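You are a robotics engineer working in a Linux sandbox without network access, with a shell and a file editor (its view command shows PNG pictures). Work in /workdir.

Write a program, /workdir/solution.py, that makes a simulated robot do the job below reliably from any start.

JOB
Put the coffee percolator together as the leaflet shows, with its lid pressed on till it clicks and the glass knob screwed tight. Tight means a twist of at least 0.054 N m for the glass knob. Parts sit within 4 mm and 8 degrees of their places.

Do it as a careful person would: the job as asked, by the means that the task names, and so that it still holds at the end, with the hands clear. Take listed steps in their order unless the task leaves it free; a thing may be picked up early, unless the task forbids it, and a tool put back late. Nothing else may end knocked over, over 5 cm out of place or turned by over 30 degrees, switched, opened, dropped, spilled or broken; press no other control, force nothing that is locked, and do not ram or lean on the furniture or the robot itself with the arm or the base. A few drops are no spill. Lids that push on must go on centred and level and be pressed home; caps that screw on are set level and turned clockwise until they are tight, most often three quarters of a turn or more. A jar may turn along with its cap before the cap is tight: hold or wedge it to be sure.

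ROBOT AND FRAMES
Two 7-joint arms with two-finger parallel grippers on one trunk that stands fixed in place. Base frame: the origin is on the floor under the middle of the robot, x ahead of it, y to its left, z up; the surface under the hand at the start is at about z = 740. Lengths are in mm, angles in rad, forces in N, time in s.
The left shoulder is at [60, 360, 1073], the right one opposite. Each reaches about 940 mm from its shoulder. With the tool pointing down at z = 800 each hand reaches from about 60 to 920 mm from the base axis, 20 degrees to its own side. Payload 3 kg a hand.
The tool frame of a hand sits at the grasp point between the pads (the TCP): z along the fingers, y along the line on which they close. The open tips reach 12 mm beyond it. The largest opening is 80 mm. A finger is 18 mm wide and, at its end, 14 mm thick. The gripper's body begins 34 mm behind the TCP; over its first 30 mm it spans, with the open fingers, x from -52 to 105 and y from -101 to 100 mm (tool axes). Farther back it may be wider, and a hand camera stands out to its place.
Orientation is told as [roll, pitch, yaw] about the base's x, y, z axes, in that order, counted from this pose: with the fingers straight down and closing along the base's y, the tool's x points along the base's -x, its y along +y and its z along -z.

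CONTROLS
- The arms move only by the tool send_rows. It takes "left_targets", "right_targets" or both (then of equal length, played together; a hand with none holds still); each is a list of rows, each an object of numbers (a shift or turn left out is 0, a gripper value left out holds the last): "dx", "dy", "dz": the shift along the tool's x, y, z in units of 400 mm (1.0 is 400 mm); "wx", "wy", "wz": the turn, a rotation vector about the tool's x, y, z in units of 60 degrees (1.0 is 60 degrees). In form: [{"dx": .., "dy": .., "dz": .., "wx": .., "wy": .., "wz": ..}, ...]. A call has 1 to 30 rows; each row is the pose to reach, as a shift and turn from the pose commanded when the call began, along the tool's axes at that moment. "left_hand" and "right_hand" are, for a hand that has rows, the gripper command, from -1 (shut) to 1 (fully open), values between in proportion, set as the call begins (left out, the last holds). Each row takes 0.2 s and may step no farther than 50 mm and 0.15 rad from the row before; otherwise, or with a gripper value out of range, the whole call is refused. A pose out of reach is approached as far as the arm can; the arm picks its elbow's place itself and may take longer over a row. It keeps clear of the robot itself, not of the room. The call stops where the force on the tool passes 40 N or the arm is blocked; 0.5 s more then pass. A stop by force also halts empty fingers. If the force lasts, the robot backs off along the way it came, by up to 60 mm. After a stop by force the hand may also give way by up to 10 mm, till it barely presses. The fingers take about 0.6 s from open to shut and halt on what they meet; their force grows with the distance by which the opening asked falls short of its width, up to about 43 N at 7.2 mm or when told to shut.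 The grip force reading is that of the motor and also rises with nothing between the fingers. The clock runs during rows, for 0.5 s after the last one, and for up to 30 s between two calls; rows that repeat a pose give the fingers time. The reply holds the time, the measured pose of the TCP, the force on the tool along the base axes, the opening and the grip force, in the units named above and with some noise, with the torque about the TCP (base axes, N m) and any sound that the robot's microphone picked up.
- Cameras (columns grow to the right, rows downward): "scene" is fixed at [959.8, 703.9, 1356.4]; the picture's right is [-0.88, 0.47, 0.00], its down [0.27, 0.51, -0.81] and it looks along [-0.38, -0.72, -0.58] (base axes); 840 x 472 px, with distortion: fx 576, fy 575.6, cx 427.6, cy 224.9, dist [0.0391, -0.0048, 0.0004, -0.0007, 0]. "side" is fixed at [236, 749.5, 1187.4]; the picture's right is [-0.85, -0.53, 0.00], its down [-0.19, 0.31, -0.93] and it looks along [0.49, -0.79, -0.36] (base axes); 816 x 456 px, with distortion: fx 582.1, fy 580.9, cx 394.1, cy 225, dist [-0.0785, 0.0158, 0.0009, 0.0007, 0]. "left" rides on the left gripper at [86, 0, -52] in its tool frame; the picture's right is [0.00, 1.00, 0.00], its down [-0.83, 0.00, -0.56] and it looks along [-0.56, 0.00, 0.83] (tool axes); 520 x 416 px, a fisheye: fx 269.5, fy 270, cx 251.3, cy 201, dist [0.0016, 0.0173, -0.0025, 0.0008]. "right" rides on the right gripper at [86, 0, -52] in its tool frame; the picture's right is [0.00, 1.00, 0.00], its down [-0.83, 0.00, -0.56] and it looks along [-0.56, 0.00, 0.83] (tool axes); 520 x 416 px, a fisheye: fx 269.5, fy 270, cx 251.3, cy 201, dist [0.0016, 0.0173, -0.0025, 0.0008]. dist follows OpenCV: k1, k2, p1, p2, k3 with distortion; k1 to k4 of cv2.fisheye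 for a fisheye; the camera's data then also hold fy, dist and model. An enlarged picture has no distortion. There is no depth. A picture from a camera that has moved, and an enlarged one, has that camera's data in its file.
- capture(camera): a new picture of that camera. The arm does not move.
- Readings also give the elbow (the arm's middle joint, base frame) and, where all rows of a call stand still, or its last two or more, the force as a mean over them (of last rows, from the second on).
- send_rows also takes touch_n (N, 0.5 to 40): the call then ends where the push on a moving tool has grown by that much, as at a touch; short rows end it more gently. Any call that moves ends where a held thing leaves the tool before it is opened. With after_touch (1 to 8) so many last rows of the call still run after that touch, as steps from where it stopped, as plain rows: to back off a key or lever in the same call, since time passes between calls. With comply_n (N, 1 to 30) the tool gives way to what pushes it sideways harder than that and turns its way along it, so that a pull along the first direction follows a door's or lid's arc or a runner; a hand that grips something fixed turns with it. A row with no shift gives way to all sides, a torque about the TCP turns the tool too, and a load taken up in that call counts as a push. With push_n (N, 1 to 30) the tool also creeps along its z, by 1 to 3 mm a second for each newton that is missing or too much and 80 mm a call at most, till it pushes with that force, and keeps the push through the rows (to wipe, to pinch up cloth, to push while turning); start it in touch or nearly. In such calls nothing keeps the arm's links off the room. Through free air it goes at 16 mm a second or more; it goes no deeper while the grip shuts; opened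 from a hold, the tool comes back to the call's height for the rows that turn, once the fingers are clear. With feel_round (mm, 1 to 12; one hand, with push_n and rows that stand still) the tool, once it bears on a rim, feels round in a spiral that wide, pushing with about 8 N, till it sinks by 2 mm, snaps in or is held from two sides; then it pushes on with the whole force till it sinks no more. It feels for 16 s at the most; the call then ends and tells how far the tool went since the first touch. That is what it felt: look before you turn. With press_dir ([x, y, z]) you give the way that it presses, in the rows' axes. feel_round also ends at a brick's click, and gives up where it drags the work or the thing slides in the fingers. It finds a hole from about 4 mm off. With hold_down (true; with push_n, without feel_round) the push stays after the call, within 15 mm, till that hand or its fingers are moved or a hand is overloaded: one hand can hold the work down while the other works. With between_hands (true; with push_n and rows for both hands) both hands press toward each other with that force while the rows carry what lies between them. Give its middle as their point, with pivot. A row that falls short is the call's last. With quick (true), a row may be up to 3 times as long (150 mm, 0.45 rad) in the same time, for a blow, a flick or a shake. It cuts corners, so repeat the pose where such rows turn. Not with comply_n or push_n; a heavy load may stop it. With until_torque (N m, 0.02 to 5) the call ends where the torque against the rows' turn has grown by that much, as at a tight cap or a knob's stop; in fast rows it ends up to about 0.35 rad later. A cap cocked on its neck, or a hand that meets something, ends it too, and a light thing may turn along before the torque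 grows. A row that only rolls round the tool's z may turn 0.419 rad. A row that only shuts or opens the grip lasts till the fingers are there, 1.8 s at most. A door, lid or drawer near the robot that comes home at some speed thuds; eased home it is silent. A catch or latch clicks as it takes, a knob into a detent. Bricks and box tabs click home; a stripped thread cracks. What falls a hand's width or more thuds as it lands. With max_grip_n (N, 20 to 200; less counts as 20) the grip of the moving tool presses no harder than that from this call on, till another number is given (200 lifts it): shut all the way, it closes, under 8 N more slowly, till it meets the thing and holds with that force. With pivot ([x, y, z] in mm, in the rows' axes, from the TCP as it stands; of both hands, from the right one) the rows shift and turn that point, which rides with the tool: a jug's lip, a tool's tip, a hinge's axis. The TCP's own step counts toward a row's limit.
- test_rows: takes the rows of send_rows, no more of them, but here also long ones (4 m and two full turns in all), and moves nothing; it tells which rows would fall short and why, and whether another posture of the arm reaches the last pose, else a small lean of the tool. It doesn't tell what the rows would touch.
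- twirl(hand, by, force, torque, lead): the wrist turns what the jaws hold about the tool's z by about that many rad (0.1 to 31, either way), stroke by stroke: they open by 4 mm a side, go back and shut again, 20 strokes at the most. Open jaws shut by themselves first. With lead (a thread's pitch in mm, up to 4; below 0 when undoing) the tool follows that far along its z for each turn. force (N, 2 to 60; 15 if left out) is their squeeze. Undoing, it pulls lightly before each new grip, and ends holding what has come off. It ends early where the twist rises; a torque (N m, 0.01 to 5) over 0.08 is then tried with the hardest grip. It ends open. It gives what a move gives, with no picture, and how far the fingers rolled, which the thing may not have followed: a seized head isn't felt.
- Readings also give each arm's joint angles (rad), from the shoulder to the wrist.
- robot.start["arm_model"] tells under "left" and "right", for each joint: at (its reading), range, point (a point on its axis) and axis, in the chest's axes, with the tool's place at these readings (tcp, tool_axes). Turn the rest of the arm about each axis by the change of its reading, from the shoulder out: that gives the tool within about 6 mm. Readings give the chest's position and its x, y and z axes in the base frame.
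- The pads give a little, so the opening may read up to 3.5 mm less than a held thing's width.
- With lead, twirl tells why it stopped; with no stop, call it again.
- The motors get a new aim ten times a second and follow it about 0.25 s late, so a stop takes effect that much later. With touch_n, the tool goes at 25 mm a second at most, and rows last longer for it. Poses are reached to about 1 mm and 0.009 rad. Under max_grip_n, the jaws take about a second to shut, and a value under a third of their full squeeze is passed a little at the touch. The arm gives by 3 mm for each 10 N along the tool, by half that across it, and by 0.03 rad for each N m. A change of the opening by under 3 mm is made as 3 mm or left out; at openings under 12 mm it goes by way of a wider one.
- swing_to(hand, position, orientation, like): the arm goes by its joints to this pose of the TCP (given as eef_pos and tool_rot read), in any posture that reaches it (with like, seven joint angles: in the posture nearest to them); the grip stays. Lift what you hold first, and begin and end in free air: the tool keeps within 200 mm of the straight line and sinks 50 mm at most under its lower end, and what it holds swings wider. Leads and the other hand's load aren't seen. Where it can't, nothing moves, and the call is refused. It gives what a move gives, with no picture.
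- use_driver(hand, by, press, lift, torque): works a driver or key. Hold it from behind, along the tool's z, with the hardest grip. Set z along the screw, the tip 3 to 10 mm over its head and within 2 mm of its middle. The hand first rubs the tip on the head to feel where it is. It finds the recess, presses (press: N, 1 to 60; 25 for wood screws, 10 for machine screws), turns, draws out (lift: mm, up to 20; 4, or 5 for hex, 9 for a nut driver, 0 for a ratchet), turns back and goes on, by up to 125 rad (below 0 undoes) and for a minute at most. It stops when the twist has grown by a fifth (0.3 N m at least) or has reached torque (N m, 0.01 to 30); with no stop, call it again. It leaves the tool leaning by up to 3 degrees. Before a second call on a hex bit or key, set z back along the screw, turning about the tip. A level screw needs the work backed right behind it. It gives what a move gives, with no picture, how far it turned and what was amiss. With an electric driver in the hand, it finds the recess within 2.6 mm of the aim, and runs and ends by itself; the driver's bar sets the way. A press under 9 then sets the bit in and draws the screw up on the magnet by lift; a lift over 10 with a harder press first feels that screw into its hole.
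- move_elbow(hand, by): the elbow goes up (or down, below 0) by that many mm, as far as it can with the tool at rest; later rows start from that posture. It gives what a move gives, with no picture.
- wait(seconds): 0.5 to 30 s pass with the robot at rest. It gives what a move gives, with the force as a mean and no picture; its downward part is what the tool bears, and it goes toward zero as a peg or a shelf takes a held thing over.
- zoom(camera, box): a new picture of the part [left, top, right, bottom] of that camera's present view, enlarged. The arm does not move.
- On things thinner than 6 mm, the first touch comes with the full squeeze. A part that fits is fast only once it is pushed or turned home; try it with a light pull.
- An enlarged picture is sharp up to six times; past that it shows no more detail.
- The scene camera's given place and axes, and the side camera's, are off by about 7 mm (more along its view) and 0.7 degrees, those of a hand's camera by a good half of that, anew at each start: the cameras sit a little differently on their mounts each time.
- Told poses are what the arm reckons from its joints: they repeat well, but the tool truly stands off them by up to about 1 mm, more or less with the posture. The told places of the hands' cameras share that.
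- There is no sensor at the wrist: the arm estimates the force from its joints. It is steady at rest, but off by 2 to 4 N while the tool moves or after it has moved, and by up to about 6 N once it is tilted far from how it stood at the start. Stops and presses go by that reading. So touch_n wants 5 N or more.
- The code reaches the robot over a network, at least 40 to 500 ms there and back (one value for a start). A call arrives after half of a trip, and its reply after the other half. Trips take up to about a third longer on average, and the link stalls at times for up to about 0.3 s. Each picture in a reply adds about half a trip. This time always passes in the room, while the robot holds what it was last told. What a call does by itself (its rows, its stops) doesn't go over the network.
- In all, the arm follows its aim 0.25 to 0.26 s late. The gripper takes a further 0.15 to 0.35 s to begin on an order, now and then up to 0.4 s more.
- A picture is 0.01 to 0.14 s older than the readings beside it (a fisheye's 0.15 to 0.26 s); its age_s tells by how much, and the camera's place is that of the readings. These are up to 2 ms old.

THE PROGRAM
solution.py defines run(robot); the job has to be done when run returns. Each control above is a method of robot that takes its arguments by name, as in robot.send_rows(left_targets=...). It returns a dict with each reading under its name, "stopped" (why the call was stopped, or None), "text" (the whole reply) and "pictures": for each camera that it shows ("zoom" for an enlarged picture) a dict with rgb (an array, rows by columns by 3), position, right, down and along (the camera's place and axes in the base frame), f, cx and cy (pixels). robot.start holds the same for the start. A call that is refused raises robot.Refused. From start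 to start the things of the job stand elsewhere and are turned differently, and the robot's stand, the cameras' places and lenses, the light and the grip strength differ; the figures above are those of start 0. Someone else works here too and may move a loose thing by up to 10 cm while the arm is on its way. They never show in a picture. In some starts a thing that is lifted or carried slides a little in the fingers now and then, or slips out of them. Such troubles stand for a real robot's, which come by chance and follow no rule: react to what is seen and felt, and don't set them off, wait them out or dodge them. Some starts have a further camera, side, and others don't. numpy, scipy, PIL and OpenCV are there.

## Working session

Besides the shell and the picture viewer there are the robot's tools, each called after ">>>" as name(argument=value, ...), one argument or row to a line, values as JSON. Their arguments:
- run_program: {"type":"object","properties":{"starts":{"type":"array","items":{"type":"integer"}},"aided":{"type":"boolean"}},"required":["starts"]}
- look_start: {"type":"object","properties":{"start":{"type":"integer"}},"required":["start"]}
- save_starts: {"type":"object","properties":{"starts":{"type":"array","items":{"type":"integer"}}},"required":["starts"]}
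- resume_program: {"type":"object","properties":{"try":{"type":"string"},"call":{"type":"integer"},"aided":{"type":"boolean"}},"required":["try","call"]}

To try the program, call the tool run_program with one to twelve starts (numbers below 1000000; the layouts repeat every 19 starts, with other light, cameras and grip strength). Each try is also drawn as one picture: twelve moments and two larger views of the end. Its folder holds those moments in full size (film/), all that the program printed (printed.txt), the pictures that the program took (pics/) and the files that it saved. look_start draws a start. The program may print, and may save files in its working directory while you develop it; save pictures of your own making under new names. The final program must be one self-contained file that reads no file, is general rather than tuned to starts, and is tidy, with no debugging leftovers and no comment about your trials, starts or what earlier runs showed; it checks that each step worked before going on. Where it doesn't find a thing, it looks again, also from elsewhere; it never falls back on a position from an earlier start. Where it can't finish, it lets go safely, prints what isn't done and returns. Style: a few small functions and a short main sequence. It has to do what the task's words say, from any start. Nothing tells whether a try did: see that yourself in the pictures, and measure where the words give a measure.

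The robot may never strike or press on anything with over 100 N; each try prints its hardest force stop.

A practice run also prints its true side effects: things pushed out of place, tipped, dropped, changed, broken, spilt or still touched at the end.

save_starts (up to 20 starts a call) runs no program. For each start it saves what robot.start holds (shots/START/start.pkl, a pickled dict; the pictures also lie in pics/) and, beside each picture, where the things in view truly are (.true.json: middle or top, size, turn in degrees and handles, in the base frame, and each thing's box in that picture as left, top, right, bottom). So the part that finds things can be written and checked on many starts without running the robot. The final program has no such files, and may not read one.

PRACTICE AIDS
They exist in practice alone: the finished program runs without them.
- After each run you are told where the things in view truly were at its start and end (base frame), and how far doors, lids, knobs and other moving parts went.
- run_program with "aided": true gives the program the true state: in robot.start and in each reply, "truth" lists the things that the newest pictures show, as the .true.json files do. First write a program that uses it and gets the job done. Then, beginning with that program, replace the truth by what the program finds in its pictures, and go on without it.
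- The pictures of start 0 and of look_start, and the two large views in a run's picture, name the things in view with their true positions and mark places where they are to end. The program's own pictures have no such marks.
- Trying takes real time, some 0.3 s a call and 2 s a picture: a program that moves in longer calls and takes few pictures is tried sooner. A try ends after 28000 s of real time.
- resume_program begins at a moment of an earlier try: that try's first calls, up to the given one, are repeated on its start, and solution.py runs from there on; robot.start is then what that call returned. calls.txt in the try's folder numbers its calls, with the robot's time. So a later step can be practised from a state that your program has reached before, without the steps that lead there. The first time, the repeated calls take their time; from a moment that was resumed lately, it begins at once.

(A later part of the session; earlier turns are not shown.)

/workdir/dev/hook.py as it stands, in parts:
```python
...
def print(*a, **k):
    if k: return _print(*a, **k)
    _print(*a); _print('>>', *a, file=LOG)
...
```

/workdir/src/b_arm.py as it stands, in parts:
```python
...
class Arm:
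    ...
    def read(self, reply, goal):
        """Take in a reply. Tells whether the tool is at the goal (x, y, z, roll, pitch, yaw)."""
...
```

```bash
cd /workdir && cat src/c_job.py; cat dev/hook.py dev/dbg.py
```

```text
# ---------------------------------------------------------------- the job

LOOKOUTS = [(520, 260), (600, 40), (420, 420), (400, 100), (700, 330)]
CALIBRATION_VIEWS = [(220, 0, (0, -0.2)), (220, 1.3, (0.2, -0.2)), (360, 0.6, (-0.3, -0.3)),
                     (360, -0.6, (0.3, -0.3)), (220, -1.3, (-0.2, -0.2))]
SCREWING_PUSH = 12
FINGERTIP = 12.6


class Job:
    """Both arms and what they know of the table."""

    def __init__(self, robot):
        self.robot, self.arms = robot, [Arm(robot, side) for side in ("left", "right")]
        self.pot, self.views = POT, []
        self.first, self.last, self.doubted, self.lifted = {}, {}, [], []

    def use(self, arm):
        """Only one arm is over the table at a time."""
        for other in self.arms:
            if other is not arm:
                other.park()
        return arm

    def nearest(self, place):
        return min(self.arms, key=lambda arm: apart(arm.shoulder, place))

    def holder(self):
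        return next((arm for arm in self.arms if arm.load), None)

    def candidates(self, part):
        """Places where the part may be: where it was last, in the pot, then what looks like it from afar."""
        if part.name in self.last:
            yield self.last[part.name]
        if part in self.lifted:
            yield self.last["pot"] + part.seat * UP
        for spot in LOOKOUTS:
            views = [self.use(arm).overview(spot) for arm in self.arms]
            for fallen in (False, True)[:1 + (part is STEM)]:
                grids = [grid(view.origin * LEVEL + [180, 0, TABLE], 280, 5 if fallen else 3) for view in views]
                scores = np.concatenate([likeness(view, part, places + 3 * UP, fallen) for view, places in zip(views, grids)])
                places = np.concatenate(grids)
                if part.seat:
                    scores[apart(places, self.last["pot"]) < 58] = -np.inf
                for _ in range(3):
                    best = places[scores.argmax()]
                    scores[apart(places, best) < 30] = -np.inf
                    yield best

    def locate(self, part, arm=None):
        """The part's pose from a close look."""
        radii, heights, _ = np.transpose(part.rings)
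        size = 40 + max(radii.max(), np.ptp(heights) / 2)
        for place in self.candidates(part):
            if all(np.linalg.norm(place - other) > 20 for other in self.doubted):
                eye = self.use(arm or self.nearest(place))
                self.views = [eye.look(place + heights.mean() * UP, size, yaw=yaw) for yaw in (0, 1.2)[:1 + bool(part.fallen)]]
                pose = recognise(self.views, part, place)
                if pose:
                    middle = (pose.foot + part.height / 2 * pose.axis) * LEVEL
                    self.last[part.name] = middle + (place[2] if part.seat else TABLE) * UP
                    self.first.setdefault(part.name, pose.foot)
                    return pose
        self.doubted.clear()
        raise Retry(f"the {part.name} is nowhere to be seen")

    def find_pot(self, arm):
        self.locate(self.pot, arm)
        return self.last["pot"]

    def calibrate(self, arm):
        """Find how the camera sits on its mount, so that views of the pot from all sides agree."""
        foot, rim, shots = self.find_pot(arm), POT.height * UP, []
        for distance, yaw, aside in CALIBRATION_VIEWS:
            view = arm.look(foot + rim, 75, distance, yaw, aside)
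            pose = fit([view], POT, [Pose(foot)], (15, 15, 15), 0.02)
            require(pose, "the pot is no longer where it was")
            shots.append((view.picture, (pose.foot + rim[2] * pose.axis - view.origin) @ view.axes, pose.axis @ view.axes))

        def errors(x):
            out = [x[:6] * [0.1, 0.1, 0.05, 0.4, 0.4, 0.4]]
            for picture, middle, axis in shots:
                view = View(picture, x[:6])
                out += [(view.origin + view.axes @ middle - rim - np.r_[x[6:], TABLE]) / 0.3, (view.axes @ axis)[:2] / 0.002]
            return np.concatenate(out)

        best = least_squares(errors, np.r_[arm.mount, foot[:2]], loss="soft_l1")
        arm.mount = best.x[:6]
        require(np.abs(best.fun).mean() < 2, "the views of the pot don't agree")

    def bring_pot_to(self, arm, part):
        """If the arm can't reach over the pot with this part, the other one slides the pot toward it."""
        above = self.last["pot"] + (165 + max(part.grip, 35)) * UP
        if arm.overreach(above) <= 3:
            return False
        helper = self.nearest(above)
        foot = self.find_pot(helper)
        yaw = (handle_bearing(self.views[0], foot) + 1.3) % np.pi - 1.3
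        if self.pot is POT:
            rim = min((foot + 49 * heading(yaw + side) + 131 * UP for side in (-np.pi / 2, np.pi / 2)), key=helper.overreach)
        helper.travel(rim if self.pot is POT else foot + (LID.seat + LID.grip) * UP, (0, 0, yaw),
                      opening=24 if self.pot is POT else 52)
        helper.stand(opening=0)
        shift = arm.reachable(above, spare=2) - above
        helper.go(helper.aim[:3] + shift, step=4)
        helper.release()
        self.last["pot"] = foot + shift
        return True

    def approach(self, arm, point, axis):
        """The tool's angles for a grip: in reach, clear of the pot, and such that the jaws right a leaning part."""
        if axis[2] < 0.8:
            ahead = bearing(point - arm.shoulder)
            return 0, -0.31, np.clip(wrap(bearing(-axis), ahead + 0.78), ahead - 2.0, ahead + 3.55)

        def cost(angles):
            axes = tool_axes(angles)
            pot = ((self.last["pot"] - point) * LEVEL @ axes)[:2]
            gap = np.linalg.norm(pot - np.clip(pot, [-52, -101], [110, 101]))
            return (500 * (arm.overreach(point + 40 * UP, angles) > 0) + max(0, 110 - gap)
                    + 200 * abs(axis @ axes[:, 0]) + 4 * abs(angles[2]))

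        return min(((0, pitch, yaw) for pitch in (0, -0.15, -0.3) for yaw in np.arange(-1.2, 1.9, 0.2)), key=cost)

    def pick(self, part):
        pose = self.locate(part)
        arm = self.nearest(pose.foot)
        if self.bring_pot_to(arm, part):
            pose = self.locate(part, arm)
        at = part.grip if pose.axis[2] > 0.8 else part.fallen[2]
        point = pose.foot + at * pose.axis
        arm.travel(point + 40 * UP, self.approach(arm, point, pose.axis), opening=part.width + 22)
        view = arm.zoom(pose.foot + part.height / 2 * pose.axis, 45 if part is KNOB else 85)
        pose = fit([view], part, [pose], (4, 4, 0.5), 0.02)
        require(pose, f"the {part.name} is no longer where it was")
        point = pose.foot + at * pose.axis
        arm.steer(np.zeros(3), point)
        self.doubted.append(self.last[part.name])
        if arm.lower(point[2]):
            require(arm.pos[2] < point[2] + 3, f"the fingers met something beside the {part.name}")
            arm.go(arm.aim[:3] + 1.5 * UP)
            pose = Pose(pose.foot + (arm.pos[2] - point[2]) * UP, pose.axis)
        arm.stand(opening=0)
        require(abs(arm.width - part.width) < 3, f"the fingers didn't get the {part.name}")
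        self.doubted.clear()
        self.lifted.append(part)
        arm.hold(part, Pose(pose.foot + at * (pose.axis - UP)) if pose.axis[2] > 0.8 else pose)
        arm.rise()
        return arm

    def take(self, part):
        """The arm that holds the part well. One that it holds askew, it first stands on the table."""
        arm = self.holder() or self.pick(part)
        if part is not KNOB and abs(arm.upright()[1]) > 0.2:
            place = arm.reachable(self.first[part.name], spare=20)
            arm.set_on(place, 25)
            arm.release()
            self.last[part.name] = place
            arm = self.pick(part)
        return arm

    def insert(self, arm, part):
        centre = target = self.find_pot(arm)
        if self.bring_pot_to(arm, part):
            centre = target = self.find_pot(arm)
        if part in (BASKET, PLATE):
            tip = fit(self.views, STEM_TIP, [Pose(centre + STEM.seat * UP)], (7, 7, 0), 0)
            require(tip, "the stem doesn't show in the pot")
            target = tip.foot * LEVEL + TABLE * UP
        if part is not KNOB:
            arm.travel(arm.reachable(target * LEVEL + arm.safe_height() * UP))
            arm.study_load()
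        above = arm.set_on(target + part.seat * UP, max(137 - part.seat, 4) + 14)
        if part in (LID, KNOB) and 2 < above < 16:
            arm.stand(push_n=8, feel_round=5)
            above = arm.carried().foot[2] - TABLE - part.seat
        require(-2.5 < above < (16 if part is KNOB else 2.5), f"the {part.name} stopped {above:.0f} mm off its seat")
        if part in (BASKET, PLATE):
            arm.steer(arm.held.foot, centre)

    def press_lid(self, arm):
        for force in (12, 20, 30):
            if "snap" not in arm.heard:
                arm.stand(9, push_n=force, press_dir=(-arm.axes[2]).tolist())
        require("snap" in arm.heard, "the lid didn't click")
        self.pot = CLOSED_POT

    def check(self, arm, part):
        """See that a part sits in the middle of the pot."""
        centre = self.find_pot(arm)
        self.last[part.name] = centre + part.seat * UP
        pose = fit(self.views, STEM_TIP if part is STEM else part, [Pose(centre + part.seat * UP)], (7, 7, 0), 0)
        require(pose and apart(pose.foot, centre) < 3, f"the {part.name} doesn't sit in its place")

    def put_in(self, part):
        arm = self.take(part)
        arm.heard = ""
        self.insert(arm, part)
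        if part is LID:
            self.press_lid(arm)
        arm.release()
        if part not in (LID, KNOB):
            self.check(arm, part)

    def stroke(self, arm, foot, angle):
        """Turn the knob clockwise while pressing the pot on the table."""
        arm.travel(foot + (KNOB.seat + KNOB.grip - 2) * UP, (0, 0, angle / 2), opening=46)
        arm.steer(np.zeros(3), foot)
        arm.stand(opening=0)
        require(abs(arm.width - KNOB.width) < 3, "the fingers didn't get the knob")
        arm.stand(push_n=SCREWING_PUSH)
        arm.move(angles=np.r_[arm.aim[3:5], -angle / 2], push_n=SCREWING_PUSH)
        arm.release()

    def tighten(self, arm):
        """Screw the knob down till it drags the pressed pot round, which takes well over the twist asked for."""
        foot = self.find_pot(arm)
        handle = handle_bearing(self.views[0], foot)
        for angle in [1.5, 1.5, 1.5, 1.0] + [0.3] * 14:
            self.stroke(arm, foot, angle)
            foot, before = self.find_pot(arm), (foot, handle)
            handle = handle_bearing(self.views[0], foot)
            if apart(foot, before[0]) < 8 and 0.18 < wrap(before[1] - handle) < angle + 0.12:
                return
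        raise Retry("the knob doesn't get tight")

    def knob_height(self, arm):
        """Feel how far the top of the knob is above its place."""
        home = self.last["pot"] + (CLOSED_POT.height + 26 + FINGERTIP) * UP
        arm.travel(home + 20 * UP, opening=0)
        arm.lower(home[2] - 8)
        print("top", arm.pos[2] - home[2])
        return arm.pos[2] - home[2]

    def screw_on_knob(self):
        arm = self.nearest(self.last["pot"])
        if self.holder() or KNOB not in self.lifted or self.find_pot(arm) is None or self.knob_height(arm) < -5:
            self.put_in(KNOB)
        self.tighten(arm)
        if self.knob_height(arm) > 2.3:
            for _ in range(4):
                self.stroke(arm, self.find_pot(arm), -1.5)
            raise Retry("the knob jammed before it was down")

    def persist(self, step, *args):
        """Try a step till it works. Tells whether it did."""
        for _ in range(8):
            try:
                step(*args)
                return True
            except (Retry, self.robot.Refused) as trouble:
                print("Trying again:", trouble)
                for arm in self.arms:
                    if not arm.load and arm.pos[2] < arm.safe_height() - 10:
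                        arm.release()
        return False

    def clear_hands(self):
        for arm in self.arms:
            if arm.load:
                self.use(arm).set_on(self.first[arm.load.name], 25)
                arm.release()
        for arm in self.arms:
            arm.park()


def run(robot):
    job = Job(robot)
    steps = [(f"calibrate the {arm.side} camera", job.calibrate, arm) for arm in job.arms]
    steps += [(f"put in the {part.name}", job.put_in, part) for part in (STEM, BASKET, PLATE, LID)]
    steps += [("screw on the glass knob", job.screw_on_knob)]
    while steps and job.persist(*steps[0][1:]):
        print("Done:", steps.pop(0)[0])
    if steps:
        print("Not done:", "; ".join(step[0] for step in steps))
    job.persist(job.clear_hands)


# ---- development hooks
import inspect as _inspect
_S = {}
_polish, _fit, _run, _handle, _print = polish, fit, run, handle_bearing, print
def _truth_of(name):
    r = _S.get('truth')
    if not r: return ''
    t = r.get(name.split()[-1] if name != 'tip of the stem' else 'stem')
    if not t: return ''
    f = np.r_[t['centre'][:2], t['foot_top_z'][0]].astype(float)
    if name == 'pot':
        y = np.radians(t['yaw']); f -= 8 * np.array([np.cos(y), np.sin(y), 0])
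    return f"truth {f.round(1)} t{t['tilt']} y{t['yaw']}"
def polish(*a):
    r = _polish(*a); _S.setdefault('scores', []).append(round(float(r[0]), 2)); return r
def fit(views, part, guesses, shift, lean):
    _S['scores'] = []
    r = _fit(views, part, guesses, shift, lean)
    who = _inspect.stack()[1].function
    share = [[round(np.sum(np.abs(misses(v, g, edge_pixels(v, g, r, .5), r)) < .3) / 90, 1).item() for g in part.rings] for v in views] if r and part is not KNOB else ''
    gl = [round(float(glassiness(v, np.array([r.foot + 17 * r.axis] * 2))[0]), 2) for v in views] if r and part is KNOB else ''
    print(f"  FIT {who} {part.name} {_S['scores']}", (r.foot.round(1), (r.axis * 100).round(1)) if r else ('None', guesses[0].foot.round()), share, gl, _truth_of(part.name), file=LOG)
    return r
def handle_bearing(view, foot):
    r = _handle(view, foot); _print('  HANDLE', round(np.degrees(r), 1), _truth_of('pot'), _truth_of('knob'), file=LOG); return r
def print(*a, **k):
    if k: return _print(*a, **k)
    _print(*a); _print('>>', *a, file=LOG)
class Spy(Logged):
    def __getattr__(self, name):
        f = Logged.__getattr__(self, name)
        def call(**kw):
            r = f(**kw)
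            if r.get('truth'): _S['truth'] = truth(r)
            return r
        return call
_cal = Job.calibrate
def _c(self, arm):
    _cal(self, arm); print('  MOUNT', arm.side, arm.mount, file=LOG)
Job.calibrate = _c
def run(robot):
    t = _time.time()
    try: _run(Spy(robot, LAYOUT))
    finally: print('real time', round(_time.time() - t), 'cpu', round(_time.process_time()))
LAYOUT = 0


np.set_printoptions(precision=2, suppress=True, linewidth=160)
import time as _time, pickle as _pickle
LOG = open('calls.log', 'w', buffering=1)
def note(*a):
    print(*a); print(*a, file=LOG)
def truth(r):
    t = r['truth']['things'] if isinstance(r['truth'], dict) else r['truth']
    return {x['name'].split()[-1]: x for x in t}
def true_foot(r, name):
    t = truth(r)[name]
    f = np.r_[t['centre'][:2], t['foot_top_z'][0]]
    if name == 'pot':
        y = np.radians(t['yaw']); f -= 8 * np.array([np.cos(y), np.sin(y), 0])
    return f
def tell(robot, *names):
    T = truth(robot.capture(camera='scene'))
    note('TRUTH', *[f"{n} {T[n]['centre'][:2]} z{T[n]['foot_top_z']} t{T[n]['tilt']} y{T[n]['yaw']};".replace('.0','') for n in names if n in T])
class Logged:
    def __init__(self, robot, layout=None):
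        self._r, self.start, self.Refused, self.n = robot, dict(robot.start), robot.Refused, 0
        if 'arm_model' not in self.start or 'left' not in self.start.get('pictures', {}):
            s = _pickle.load(open(f'/workdir/shots/{layout}/start.pkl', 'rb'))
            self.start = {**s, **self.start, 'pictures': s['pictures']}
    def __getattr__(self, name):
        f = getattr(self._r, name)
        def call(**kw):
            t0 = _time.time(); r = f(**kw); self.n += 1
            args = {k: (len(v) if k.endswith('targets') else (np.round(v, 2).tolist() if not isinstance(v, str) else v)) for k, v in kw.items()}
            s = f'#{self.n} R{_time.time() - t0:.1f} {name} {args}'
            for k in ('left', 'right'):
                if (k + '_targets' in kw or kw.get('hand') == k or name == 'wait') and k + '_eef_pos' in r:
                    s += f" | t{r['time']} {r[k+'_eef_pos']} {r[k+'_tool_rot']} F{r[k+'_wrist_force']} T{r[k+'_wrist_torque']} w{r[k+'_grip_width']} g{r[k+'_gripper_force']}"
            if name not in ('zoom', 'capture'):
                s += ' ' + str(r.get('stopped') or '') + ' ' + str([l for l in r['text'].split('\n') if not l.startswith(('left', 'right', 'chest', 'time', 'stopped'))] or '')
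                s += str([k for k in r if not k.startswith(('left', 'right', 'chest', 'time', 'stopped', 'text', 'pictures', 'truth'))] or '')
            print(s, file=LOG)
            return r
        return call
```

```bash
cd /workdir && awk '/^#21[6-9] /,/^#24[0-5] /' runs/019_start65/calls.log | cut -c1-420 | head -60
```

```text
#216 R3.7 send_rows {'right_targets': 5} | t365.3 [602.9, -398.7, 795.3] [0.007, 0.0, 0.401] F[0.9, 0.1, -1.8] T[-0.09, 0.07, 0.2] w28.6 g28.7  
#217 R6.5 send_rows {'right_targets': 8} | t367.7 [603.0, -398.5, 954.9] [0.007, 0.0, 0.401] F[1.3, -0.5, -0.8] T[0.15, 0.14, 0.05] w28.6 g28.8  
#218 R7.9 send_rows {'right_targets': 10} | t370.6 [670.2, -111.2, 1018.3] [0.009, 0.002, 0.002] F[-0.2, -1.0, -0.5] T[0.12, -0.2, 0.11] w28.6 g29.3  
#219 R2.3 send_rows {'right_targets': 1} | t371.5 [670.1, -111.2, 1018.1] [0.009, 0.002, 0.0] F[-0.2, -1.0, -0.8] T[0.12, -0.2, 0.12] w28.6 g28.3  
#220 R1.4 zoom {'camera': 'right', 'box': [291, 62, 496, 266]}
  FIT recognise pot [0.93] (array([669.2,   5.5, 740.2]), array([  0.4,   0.1, 100. ])) [[0.9, 0.9, 0.8]]  
#221 R5.2 send_rows {'right_targets': 5} | t373.9 [669.2, 5.8, 956.4] [0.006, 0.002, 0.003] F[0.5, 0.1, -1.1] T[0.05, 0.1, 0.05] w28.6 g29.3  
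#222 R3.9 send_rows {'touch_n': 10, 'right_targets': 3} | t375.5 [669.4, 5.6, 939.4] [0.004, 0.002, 0.002] F[0.4, -0.2, 0.5] T[0.04, 0.05, 0.26] w28.6 g29.0  
#223 R5.3 send_rows {'touch_n': 8, 'right_targets': 5} | t377.4 [669.4, 5.7, 922.8] [0.006, 0.002, 0.002] F[-0.1, -0.8, 0.3] T[0.13, 0.02, 0.19] w28.4 g29.3 stopped in row 5 (right hand): the force on the tool changed by as much as was asked; the commanded pose now lies on the row's line, as far along as the tool got 
#224 R68.3 send_rows {'push_n': 8, 'feel_round': 5, 'right_targets': 6} | t394.8 [673.3, 1.8, 923.7] [0.016, -0.002, 0.003] F[-1.3, 3.3, 6.3] T[0.14, 0.27, 0.02] w28.4 g28.8  ['the right tool went since the first touch: [3.9, -3.8, 1.0]']['the right tool went since the first touch']
#225 R7.7 send_rows {'right_targets': 6, 'right_hand': 0.11} | t397.3 [673.4, 1.7, 923.7] [0.016, -0.002, 0.003] F[1.4, 0.8, -1.3] T[-0.01, 0.28, 0.04] w44.4 g0.0  
#226 R2.0 send_rows {'right_targets': 3} | t398.6 [673.5, -0.9, 950.5] [0.012, 0.009, 0.004] F[-0.9, -0.5, -0.9] T[-0.05, -0.04, -0.01] w44.4 g0.0  
#227 R1.8 send_rows {'right_targets': 2} | t399.8 [672.9, 1.6, 954.5] [0.01, 0.009, 0.004] F[-0.2, -1.1, -0.4] T[0.03, -0.04, 0.0] w44.4 g0.1  
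#228 R6.2 send_rows {'right_targets': 16} | t403.8 [422.3, -431.9, 1067.4] [0.012, 0.007, 0.002] F[0.5, -0.5, -0.8] T[0.14, 0.1, 0.14] w44.4 g0.2  
#229 R2.0 send_rows {'right_targets': 2} | t405.0 [419.9, -430.7, 1069.9] [0.01, 0.009, 0.004] F[0.6, -1.1, -0.3] T[0.19, 0.09, 0.13] w44.4 g0.0  
#230 R6.6 send_rows {'left_targets': 16} | t408.9 [675.9, 4.3, 1057.4] [-0.004, -0.007, 0.002] F[-1.7, 1.2, -1.5] T[-0.14, -0.34, 0.01] w30.4 g0.0  
#231 R1.5 send_rows {'left_targets': 1} | t409.9 [676.0, 4.8, 1057.6] [-0.004, -0.009, 0.002] F[-1.8, 0.9, -1.5] T[-0.14, -0.28, 0.01] w30.4 g0.1  
#232 R1.2 zoom {'camera': 'left', 'box': [151, 31, 355, 234]}
  FIT recognise pot [0.82] (array([666.9,   2.5, 740.2]), array([  0. ,   0.1, 100. ])) [[0.9, 0.8, 1.0]]  
  HANDLE 16.9  
#233 R3.8 send_rows {'left_targets': 7, 'left_hand': 0.15} | t412.7 [667.8, 1.5, 956.9] [-0.007, -0.007, 0.752] F[0.4, -0.1, 0.0] T[0.05, 0.11, 0.17] w46.2 g0.0  
#234 R4.0 send_rows {'touch_n': 10, 'left_targets': 5} | t415.1 [668.2, 1.7, 919.7] [-0.007, -0.007, 0.751] F[-1.9, -0.9, 0.3] T[-0.04, -0.21, 0.25] w46.2 g0.1  
#235 R1.7 send_rows {'left_targets': 2} | t416.2 [667.4, 2.3, 919.6] [-0.007, -0.007, 0.751] F[-2.2, -1.0, 0.8] T[0.03, -0.24, 0.22] w46.2 g0.0  
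#236 R2.2 send_rows {'left_targets': 2} | t417.4 [666.4, 2.4, 919.8] [-0.007, -0.007, 0.751] F[-0.8, 0.0, 0.7] T[0.19, -0.13, 0.16] w46.2 g0.0  
#237 R2.0 send_rows {'left_targets': 2} | t418.5 [666.9, 3.6, 919.6] [-0.007, -0.007, 0.751] F[-0.2, -0.3, 0.4] T[-0.08, -0.17, 0.21] w46.2 g0.0  
#238 R1.9 send_rows {'left_targets': 2} | t419.7 [667.4, 2.0, 919.8] [-0.007, -0.007, 0.751] F[0.0, -0.3, 0.0] T[-0.05, -0.07, 0.13] w46.2 g0.1  
#239 R5.9 send_rows {'left_targets': 6, 'left_hand': -1.0} | t422.0 [667.3, 2.3, 919.7] [-0.007, -0.007, 0.751] F[-1.3, 0.6, -0.3] T[-0.18, -0.1, 0.18] w28.8 g28.9  
#240 R7.6 send_rows {'push_n': 12, 'left_targets': 6} | t424.0 [667.8, 2.1, 919.8] [-0.01, -0.007, 0.75] F[-4.3, 2.6, 11.4] T[-0.15, -0.02, 0.18] w28.8 g28.9  
```

```bash
cd /workdir && ls runs/019_start65 runs/019_start65/film; cat runs/019_start65/printed.txt; cat dev/show.sh; cat dev/tools.py
```

```text
runs/019_start65:
calls.log
calls.txt
film
film.png
pics
printed.txt
solution.py

runs/019_start65/film:
00_0s.png
01_25s.png
02_54s.png
03_90s.png
04_117s.png
05_147s.png
06_184s.png
07_233s.png
08_294s.png
09_395s.png
10_490s.png
11_588s.png
Done: calibrate the left camera
Done: calibrate the right camera
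Done: put in the pump stem
Done: put in the basket
Done: put in the spreader plate
Done: put in the lid
top 0.6000000000000227
Done: screw on the glass knob
real time 1333 cpu 27
#!/bin/sh
grep -v '^#' /workdir/runs/$1/calls.log | sed 's/array//g; s/  */ /g; s/(\[ */[/g; s/\])/]/g' | cut -c1-${2:-170} | grep -v 'FIT calibrate'
import json, glob, os, cv2, numpy as np
def pic(path):
    path=path.replace('.png','').replace('.json','')
    p=json.load(open(path+'.json')); p={k:(np.array(v) if isinstance(v,list) else v) for k,v in p.items()}
    p['rgb']=cv2.imread(path+'.png')[...,::-1].copy(); return p
def draw(S, view, rings, pose, img=None, col=(255,0,0), n=40, k=1):
    img=view.picture['rgb'].copy() if img is None else img
    for r,h,_ in rings:
        for u,v in view.pixels(pose.foot+h*pose.axis+r*S.circle(pose.axis,n if r>10 else 10)):
            cv2.circle(img,(int(round(u*16)),int(round(v*16))),k*16,col,-1,cv2.LINE_AA,4)
    return img
def sheet(path, ims, cols, W=None):
    if W: ims=[cv2.resize(i,(W,int(W*i.shape[0]/i.shape[1])),interpolation=cv2.INTER_AREA) for i in ims]
    h=max(i.shape[0] for i in ims); w=max(i.shape[1] for i in ims)
    M=np.zeros((h*((len(ims)+cols-1)//cols),w*cols,3),np.uint8)
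    for k,i in enumerate(ims): M[(k//cols)*h:(k//cols)*h+i.shape[0],(k%cols)*w:(k%cols)*w+i.shape[1]]=i
    cv2.imwrite(path,M[...,::-1])
```

```bash
cd /workdir && for r in runs/018_* runs/019_*; do echo == $r; grep -B1 -A1 "feel_round" $r/calls.log | sed 's/send_rows//; s/stopped in row.*/STOP/' | cut -c1-250; done
```

```text
== runs/018_start63
== runs/018_start64
== runs/019_start57
== runs/019_start58
== runs/019_start59
== runs/019_start60
== runs/019_start61
== runs/019_start62
== runs/019_start65
#223 R5.3  {'touch_n': 8, 'right_targets': 5} | t377.4 [669.4, 5.7, 922.8] [0.006, 0.002, 0.002] F[-0.1, -0.8, 0.3] T[0.13, 0.02, 0.19] w28.4 g29.3 STOP
#224 R68.3  {'push_n': 8, 'feel_round': 5, 'right_targets': 6} | t394.8 [673.3, 1.8, 923.7] [0.016, -0.002, 0.003] F[-1.3, 3.3, 6.3] T[0.14, 0.27, 0.02] w28.4 g28.8  ['the right tool went since the first touch: [3.9, -3.8, 1.0]']['the right tool went
#225 R7.7  {'right_targets': 6, 'right_hand': 0.11} | t397.3 [673.4, 1.7, 923.7] [0.016, -0.002, 0.003] F[1.4, 0.8, -1.3] T[-0.01, 0.28, 0.04] w44.4 g0.0  
== runs/019_start66
== runs/019_start67
== runs/019_start68
#248 R6.1  {'touch_n': 8, 'right_targets': 5} | t480.6 [750.4, 26.1, 926.5] [-0.002, -0.145, -0.002] F[0.1, 0.2, 1.3] T[-0.25, -0.1, 0.08] w28.2 g45.0 STOP
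#249 R27.6  {'push_n': 8, 'feel_round': 5, 'right_targets': 6} | t487.4 [748.4, 21.8, 922.8] [-0.006, -0.145, -0.002] F[0.7, 1.8, 1.3] T[-0.33, 0.12, 0.15] w28.2 g44.5 STOP
#250 R5.5  {'right_targets': 6, 'right_hand': 0.1} | t489.7 [748.4, 21.9, 922.9] [-0.006, -0.145, -0.002] F[0.0, 2.0, 0.9] T[-0.31, 0.07, 0.13] w44.0 g0.1  
== runs/019_start69
== runs/019_start70
```

```bash
cd /workdir && python3 - <<'E'
import re,glob
for r in sorted(glob.glob('runs/01[89]_*')):
    L=open(r+'/calls.log').read().split('\n')
    i0=[i for i,l in enumerate(L) if 'Done: put in the lid' in l][0]
    print('==',r)
    for l in L[i0:]:
        if 'FIT' in l and 'knob' in l: print('   ',re.sub(r'\s+',' ',l.replace('array',''))[:150])
        if "'touch_n': 8" in l or 'feel_round' in l or "_hand': -1.0" in l and 'top' not in l:
            print('   ',re.sub(r'stopped in row.*','STOP',l.replace('send_rows',''))[:210])
        if 'HANDLE' in l: break
E
```

```text
== runs/018_start63
     FIT recognise glass knob [0.07, 0.12] ('None', ([742., -7., 744.])) 
     FIT recognise glass knob [0.3, 0.16] (([ 537.7, -172. , 744. ]), ([-7.2, -7.8, 99.4])) [0.25, 0.22] 
     FIT pick glass knob [0.27] (([ 537.4, -172.7, 744.5]), ([-7.2, -5.8, 99.6])) [0.24] 
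    #243 R6.3  {'touch_n': 8, 'right_targets': 7} | t418.3 [535.5, -173.7, 769.0] [0.003, 0.0, -0.802] F[1.4, 0.0, -2.2] T[0.01, -0.16, -0.1] w49.9 g0.2  
    #244 R7.3  {'right_targets': 6, 'right_hand': -1.0} | t420.9 [535.5, -173.8, 769.1] [0.003, 0.0, -0.802] F[1.5, 0.0, -2.2] T[0.03, -0.17, -0.08] w28.5 g35.1  
    #252 R6.4  {'touch_n': 8, 'right_targets': 5} | t434.4 [669.5, 142.1, 920.2] [0.0, -0.002, -0.003] F[0.3, 1.7, -1.2] T[-0.01, -0.14, 0.09] w28.5 g34.7 STOP
== runs/018_start64
     FIT recognise glass knob [0.33, 0.11] (([ 578.1, -218.2, 739.5]), ([ 3.9, 3.7, 99.9])) [0.12, 0.08] 
== runs/019_start57
     FIT recognise glass knob [0.31, 0.14] (([ 633.1, -257.2, 743.6]), ([-10.9, -4.8, 99.3])) [0.21, 0.29] 
     FIT pick glass knob [0.26] (([ 632.6, -258.4, 744. ]), ([-8.9, -3. , 99.6])) [0.28] 
    #235 R3.3  {'touch_n': 8, 'right_targets': 7} | t357.1 [630.4, -259.2, 769.1] [0.002, -0.004, -1.199] F[1.6, 0.8, 1.8] T[-0.04, 0.2, 0.05] w50.0 g0.0  
    #236 R5.7  {'right_targets': 6, 'right_hand': -1.0} | t359.3 [630.4, -259.1, 769.2] [0.004, -0.004, -1.199] F[1.7, 0.9, 2.0] T[-0.01, 0.17, 0.04] w27.2 g23.5  
    #248 R5.9  {'touch_n': 8, 'right_targets': 5} | t375.5 [638.9, 113.2, 920.5] [0.003, -0.003, 0.002] F[1.3, 0.3, 1.5] T[-0.04, 0.17, 0.0] w27.2 g24.1 STOP
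== runs/019_start58
     FIT recognise glass knob [0.34, 0.19] (([ 621.9, -394.2, 744.5]), ([ 0.6, 4.9, 99.9])) [0.16, 0.28] 
     FIT pick glass knob [0.29] (([ 620.9, -393.6, 744.6]), ([ 2.2, 3. , 99.9])) [0.14] 
    #236 R4.3  {'touch_n': 8, 'right_targets': 7} | t437.2 [621.9, -392.5, 769.2] [-0.002, -0.002, -0.002] F[-1.0, -1.5, 1.2] T[0.17, -0.17, -0.04] w50.7 g0.1  
    #237 R5.8  {'right_targets': 6, 'right_hand': -1.0} | t439.7 [621.9, -392.5, 769.3] [-0.002, -0.002, -0.002] F[-1.0, -1.5, 1.2] T[0.16, -0.18, -0.01] w28.5 g42.2  
    #249 R7.2  {'touch_n': 8, 'right_targets': 5} | t459.8 [708.7, -49.9, 920.6] [0.004, -0.005, 0.0] F[0.4, -0.6, 1.8] T[0.05, -0.09, 0.07] w28.1 g42.2 STOP
== runs/019_start59
     FIT recognise glass knob [0.33, 0.1] (([ 498.7, -307.8, 739.7]), ([ 2.8, 2.2, 99.9])) [0.1, 0.08] 
     FIT pick glass knob [0.39] (([ 498.9, -308.5, 740.1]), ([ 2.1, 1.4, 100. ])) [0.16] 
    #261 R3.8  {'touch_n': 8, 'right_targets': 7} | t410.1 [499.4, -308.6, 765.4] [0.0, 0.002, -0.801] F[1.4, 1.2, 0.0] T[-0.07, -0.06, -0.04] w51.0 g0.1  
    #262 R5.7  {'right_targets': 6, 'right_hand': -1.0} | t412.3 [499.4, -308.6, 765.5] [0.0, 0.002, -0.801] F[1.6, 1.2, 0.0] T[-0.07, -0.04, -0.05] w28.8 g36.1  
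    #274 R6.4  {'touch_n': 8, 'right_targets': 5} | t429.1 [755.1, 18.9, 920.5] [0.002, 0.004, -0.007] F[1.2, 4.6, 0.3] T[-0.44, -0.17, -0.06] w28.8 g35.9 STOP
== runs/019_start60
     FIT recognise glass knob [0.31, 0.11] (([ 629.8, -293.7, 739.8]), ([ 1.7, -2.9, 99.9])) [0.12, 0.05] 
     FIT pick glass knob [0.29] (([ 630.4, -293.6, 739.6]), ([ -0.2, -1.2, 100. ])) [0.1] 
    #280 R3.9  {'touch_n': 8, 'right_targets': 7} | t419.5 [629.6, -293.7, 764.6] [0.0, 0.003, 0.4] F[3.0, -1.2, -1.5] T[0.49, 0.29, -0.04] w50.2 g0.0  
    #281 R5.2  {'right_targets': 6, 'right_hand': -1.0} | t421.9 [630.0, -294.0, 764.6] [0.0, 0.003, 0.4] F[2.9, -1.9, -0.7] T[0.37, 0.37, 0.0] w28.6 g22.0  
    #290 R5.8  {'touch_n': 8, 'right_targets': 5} | t435.2 [643.0, 137.5, 920.0] [0.0, 0.002, 0.0] F[1.3, 0.5, 0.9] T[0.32, 0.16, -0.05] w28.9 g21.9 STOP
== runs/019_start61
     FIT recognise glass knob [0.31, 0.22] (([ 534.7, -207.1, 745. ]), ([ 4.1, -0.5, 99.9])) [0.24, 0.22] 
     FIT pick glass knob [0.36] (([ 535.5, -208.6, 745.4]), ([ 2.2, 1.5, 100. ])) [0.22] 
    #228 R3.5  {'touch_n': 8, 'right_targets': 7} | t337.9 [535.2, -208.5, 769.5] [-0.003, 0.005, 1.395] F[-0.2, 1.0, 0.3] T[-0.06, 0.17, 0.0] w50.1 g0.1  
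    #229 R5.1  {'right_targets': 6, 'right_hand': -1.0} | t340.1 [535.7, -208.5, 769.8] [-0.003, 0.005, 1.395] F[-0.1, 0.8, 0.3] T[-0.06, 0.2, 0.06] w28.5 g30.6  
    #239 R6.5  {'touch_n': 8, 'right_targets': 5} | t354.6 [686.6, 108.7, 920.9] [-0.005, 0.0, -0.005] F[0.5, 1.2, 0.8] T[0.11, -0.04, 0.26] w28.3 g30.4 STOP
== runs/019_start62
     FIT recognise glass knob [0.26, 0.11] (([ 417.1, -203. , 739.5]), ([-2.5, -2. , 99.9])) [0.0, -0.08] 
     FIT pick glass knob [0.35] (([ 417.2, -202.9, 739.7]), ([ -1. , -1.1, 100. ])) [0.19] 
    #215 R3.9  {'touch_n': 8, 'right_targets': 7} | t332.8 [416.7, -203.4, 763.8] [0.005, -0.002, -0.806] F[3.5, 1.5, 0.3] T[-0.34, 0.29, 0.04] w50.8 g0.0  
    #216 R4.7  {'right_targets': 6, 'right_hand': -1.0} | t335.0 [416.7, -203.5, 763.9] [0.005, -0.002, -0.806] F[3.4, 1.4, 0.3] T[-0.34, 0.28, 0.03] w28.6 g43.4  
    #225 R5.2  {'touch_n': 8, 'right_targets': 5} | t348.4 [645.9, 17.2, 918.9] [0.004, -0.007, -0.004] F[2.6, 0.9, -0.7] T[-0.05, 0.21, -0.21] w28.6 g43.2 STOP
== runs/019_start65
     FIT recognise glass knob [0.32, 0.19] (([ 604.2, -398.7, 745.5]), ([ -1.5, 2.7, 100. ])) [0.17, 0.23] 
     FIT pick glass knob [0.32] (([ 603.5, -398.2, 745.9]), ([ -1.2, 0.9, 100. ])) [0.19] 
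    #214 R4.0  {'touch_n': 8, 'right_targets': 7} | t361.0 [603.2, -398.0, 771.3] [0.007, 0.0, 0.401] F[0.4, -0.6, 0.8] T[0.08, 0.12, 0.25] w50.0 g0.0  
    #215 R5.8  {'right_targets': 6, 'right_hand': -1.0} | t363.6 [603.1, -398.0, 771.4] [0.007, 0.0, 0.401] F[0.2, -0.6, 1.3] T[0.07, 0.09, 0.25] w28.6 g28.1  
    #223 R5.3  {'touch_n': 8, 'right_targets': 5} | t377.4 [669.4, 5.7, 922.8] [0.006, 0.002, 0.002] F[-0.1, -0.8, 0.3] T[0.13, 0.02, 0.19] w28.4 g29.3 STOP
    #224 R68.3  {'push_n': 8, 'feel_round': 5, 'right_targets': 6} | t394.8 [673.3, 1.8, 923.7] [0.016, -0.002, 0.003] F[-1.3, 3.3, 6.3] T[0.14, 0.27, 0.02] w28.4 g28.8  ['the right tool went since the first touch:
== runs/019_start66
     FIT recognise glass knob [0.38, 0.19] (([ 536.7, -285.8, 740.3]), ([ 0.6, 2. , 100. ])) [0.1, 0.05] 
     FIT pick glass knob [0.43] (([ 536.3, -285.8, 740.6]), ([ 2.2, 2.9, 99.9])) [0.03] 
    #225 R3.9  {'touch_n': 8, 'right_targets': 7} | t379.7 [537.0, -285.5, 764.5] [0.005, -0.002, -0.196] F[0.8, -0.6, 1.6] T[-0.04, 0.09, 0.03] w51.0 g0.0  
    #226 R5.8  {'right_targets': 6, 'right_hand': -1.0} | t382.1 [537.0, -285.5, 764.6] [0.005, -0.003, -0.196] F[0.8, -0.6, 1.6] T[-0.03, 0.07, 0.04] w28.6 g37.9  
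    #238 R6.9  {'touch_n': 8, 'right_targets': 5} | t400.3 [648.9, 43.6, 919.7] [0.007, 0.0, -0.002] F[-0.1, -0.4, 1.5] T[-0.03, -0.09, 0.04] w28.6 g37.6 STOP
== runs/019_start67
     FIT recognise glass knob [0.31, 0.19] (([ 569.6, -299.5, 744.2]), ([-1.9, 3.5, 99.9])) [0.17, 0.26] 
     FIT pick glass knob [0.34] (([ 569.2, -298.7, 744.6]), ([ 0.1, 2.4, 100. ])) [0.23] 
    #313 R4.2  {'touch_n': 8, 'right_targets': 7} | t511.2 [570.2, -297.6, 769.5] [0.0, -0.003, 0.4] F[0.8, 1.0, 0.2] T[-0.2, 0.07, 0.02] w50.0 g0.0  
    #314 R6.2  {'right_targets': 6, 'right_hand': -1.0} | t513.7 [570.2, -297.6, 769.6] [0.0, -0.003, 0.4] F[0.9, 1.0, 0.3] T[-0.19, 0.09, 0.01] w28.7 g30.9  
    #326 R6.1  {'touch_n': 8, 'right_targets': 5} | t531.4 [674.6, 54.0, 921.2] [0.002, -0.005, 0.003] F[0.2, 0.6, 1.4] T[-0.17, 0.03, 0.07] w28.7 g31.2 STOP
== runs/019_start68
     FIT recognise glass knob [0.35, 0.15] (([ 599.2, -331.1, 742.5]), ([-14.8, 3.4, 98.8])) [0.28, 0.24] 
     FIT pick glass knob [0.32] (([ 598. , -330. , 742.9]), ([-12.9, 1.7, 99.2])) [0.08] 
    #236 R4.4  {'touch_n': 8, 'right_targets': 7} | t458.5 [595.0, -329.2, 768.5] [0.0, -0.145, 0.0] F[0.4, 0.6, 1.4] T[-0.17, 0.09, 0.04] w50.8 g0.0  
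    #237 R5.8  {'right_targets': 6, 'right_hand': -1.0} | t461.2 [595.0, -329.2, 768.6] [0.0, -0.147, 0.002] F[0.3, 0.6, 1.4] T[-0.16, 0.07, 0.05] w28.2 g45.0  
    #248 R6.1  {'touch_n': 8, 'right_targets': 5} | t480.6 [750.4, 26.1, 926.5] [-0.002, -0.145, -0.002] F[0.1, 0.2, 1.3] T[-0.25, -0.1, 0.08] w28.2 g45.0 STOP
    #249 R27.6  {'push_n': 8, 'feel_round': 5, 'right_targets': 6} | t487.4 [748.4, 21.8, 922.8] [-0.006, -0.145, -0.002] F[0.7, 1.8, 1.3] T[-0.33, 0.12, 0.15] w28.2 g44.5 STOP
== runs/019_start69
     FIT recognise glass knob [0.32, 0.12] (([ 616. , -187.1, 745. ]), ([ 3.9, 8.4, 99.6])) [0.2, 0.28] 
     FIT pick glass knob [0.3] (([ 615.5, -185.6, 745.4]), ([ 3. , 6.5, 99.7])) [0.21] 
    #237 R3.8  {'touch_n': 8, 'right_targets': 8} | t391.6 [616.3, -183.9, 770.2] [0.002, -0.005, -0.398] F[-2.5, -1.4, 0.1] T[0.33, -0.29, 0.15] w50.8 g0.2  
    #238 R5.0  {'right_targets': 6, 'right_hand': -1.0} | t394.0 [616.1, -183.0, 770.3] [0.007, 0.0, -0.396] F[-2.3, -1.5, 0.0] T[0.44, -0.26, 0.15] w26.9 g41.5  
    #247 R7.1  {'touch_n': 8, 'right_targets': 5} | t407.9 [671.8, 140.6, 921.5] [0.005, -0.003, -0.003] F[-0.3, -0.8, 0.9] T[0.25, -0.11, 0.06] w26.9 g41.7 STOP
== runs/019_start70
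     FIT recognise glass knob [0.31, 0.18] (([ 535.6, -288.5, 743.2]), ([ 6.4, 8.6, 99.4])) [0.26, 0.26] 
     FIT pick glass knob [0.26] (([ 536. , -289. , 743.7]), ([ 5.7, 9.8, 99.4])) [0.16] 
    #217 R3.6  {'touch_n': 8, 'right_targets': 7} | t329.8 [537.0, -285.9, 768.8] [0.002, -0.003, -0.592] F[-1.2, 1.2, 2.3] T[-0.21, -0.27, 0.25] w50.9 g0.0  
    #218 R5.3  {'right_targets': 6, 'right_hand': -1.0} | t332.0 [537.0, -285.9, 768.8] [0.002, -0.003, -0.592] F[-1.1, 1.1, 2.2] T[-0.22, -0.28, 0.25] w27.0 g35.7  
    #226 R6.9  {'touch_n': 8, 'right_targets': 5} | t344.0 [593.3, 58.6, 920.1] [0.004, -0.002, 0.0] F[-1.5, -0.6, 1.5] T[0.04, -0.15, 0.06] w27.0 g35.5 STOP
```

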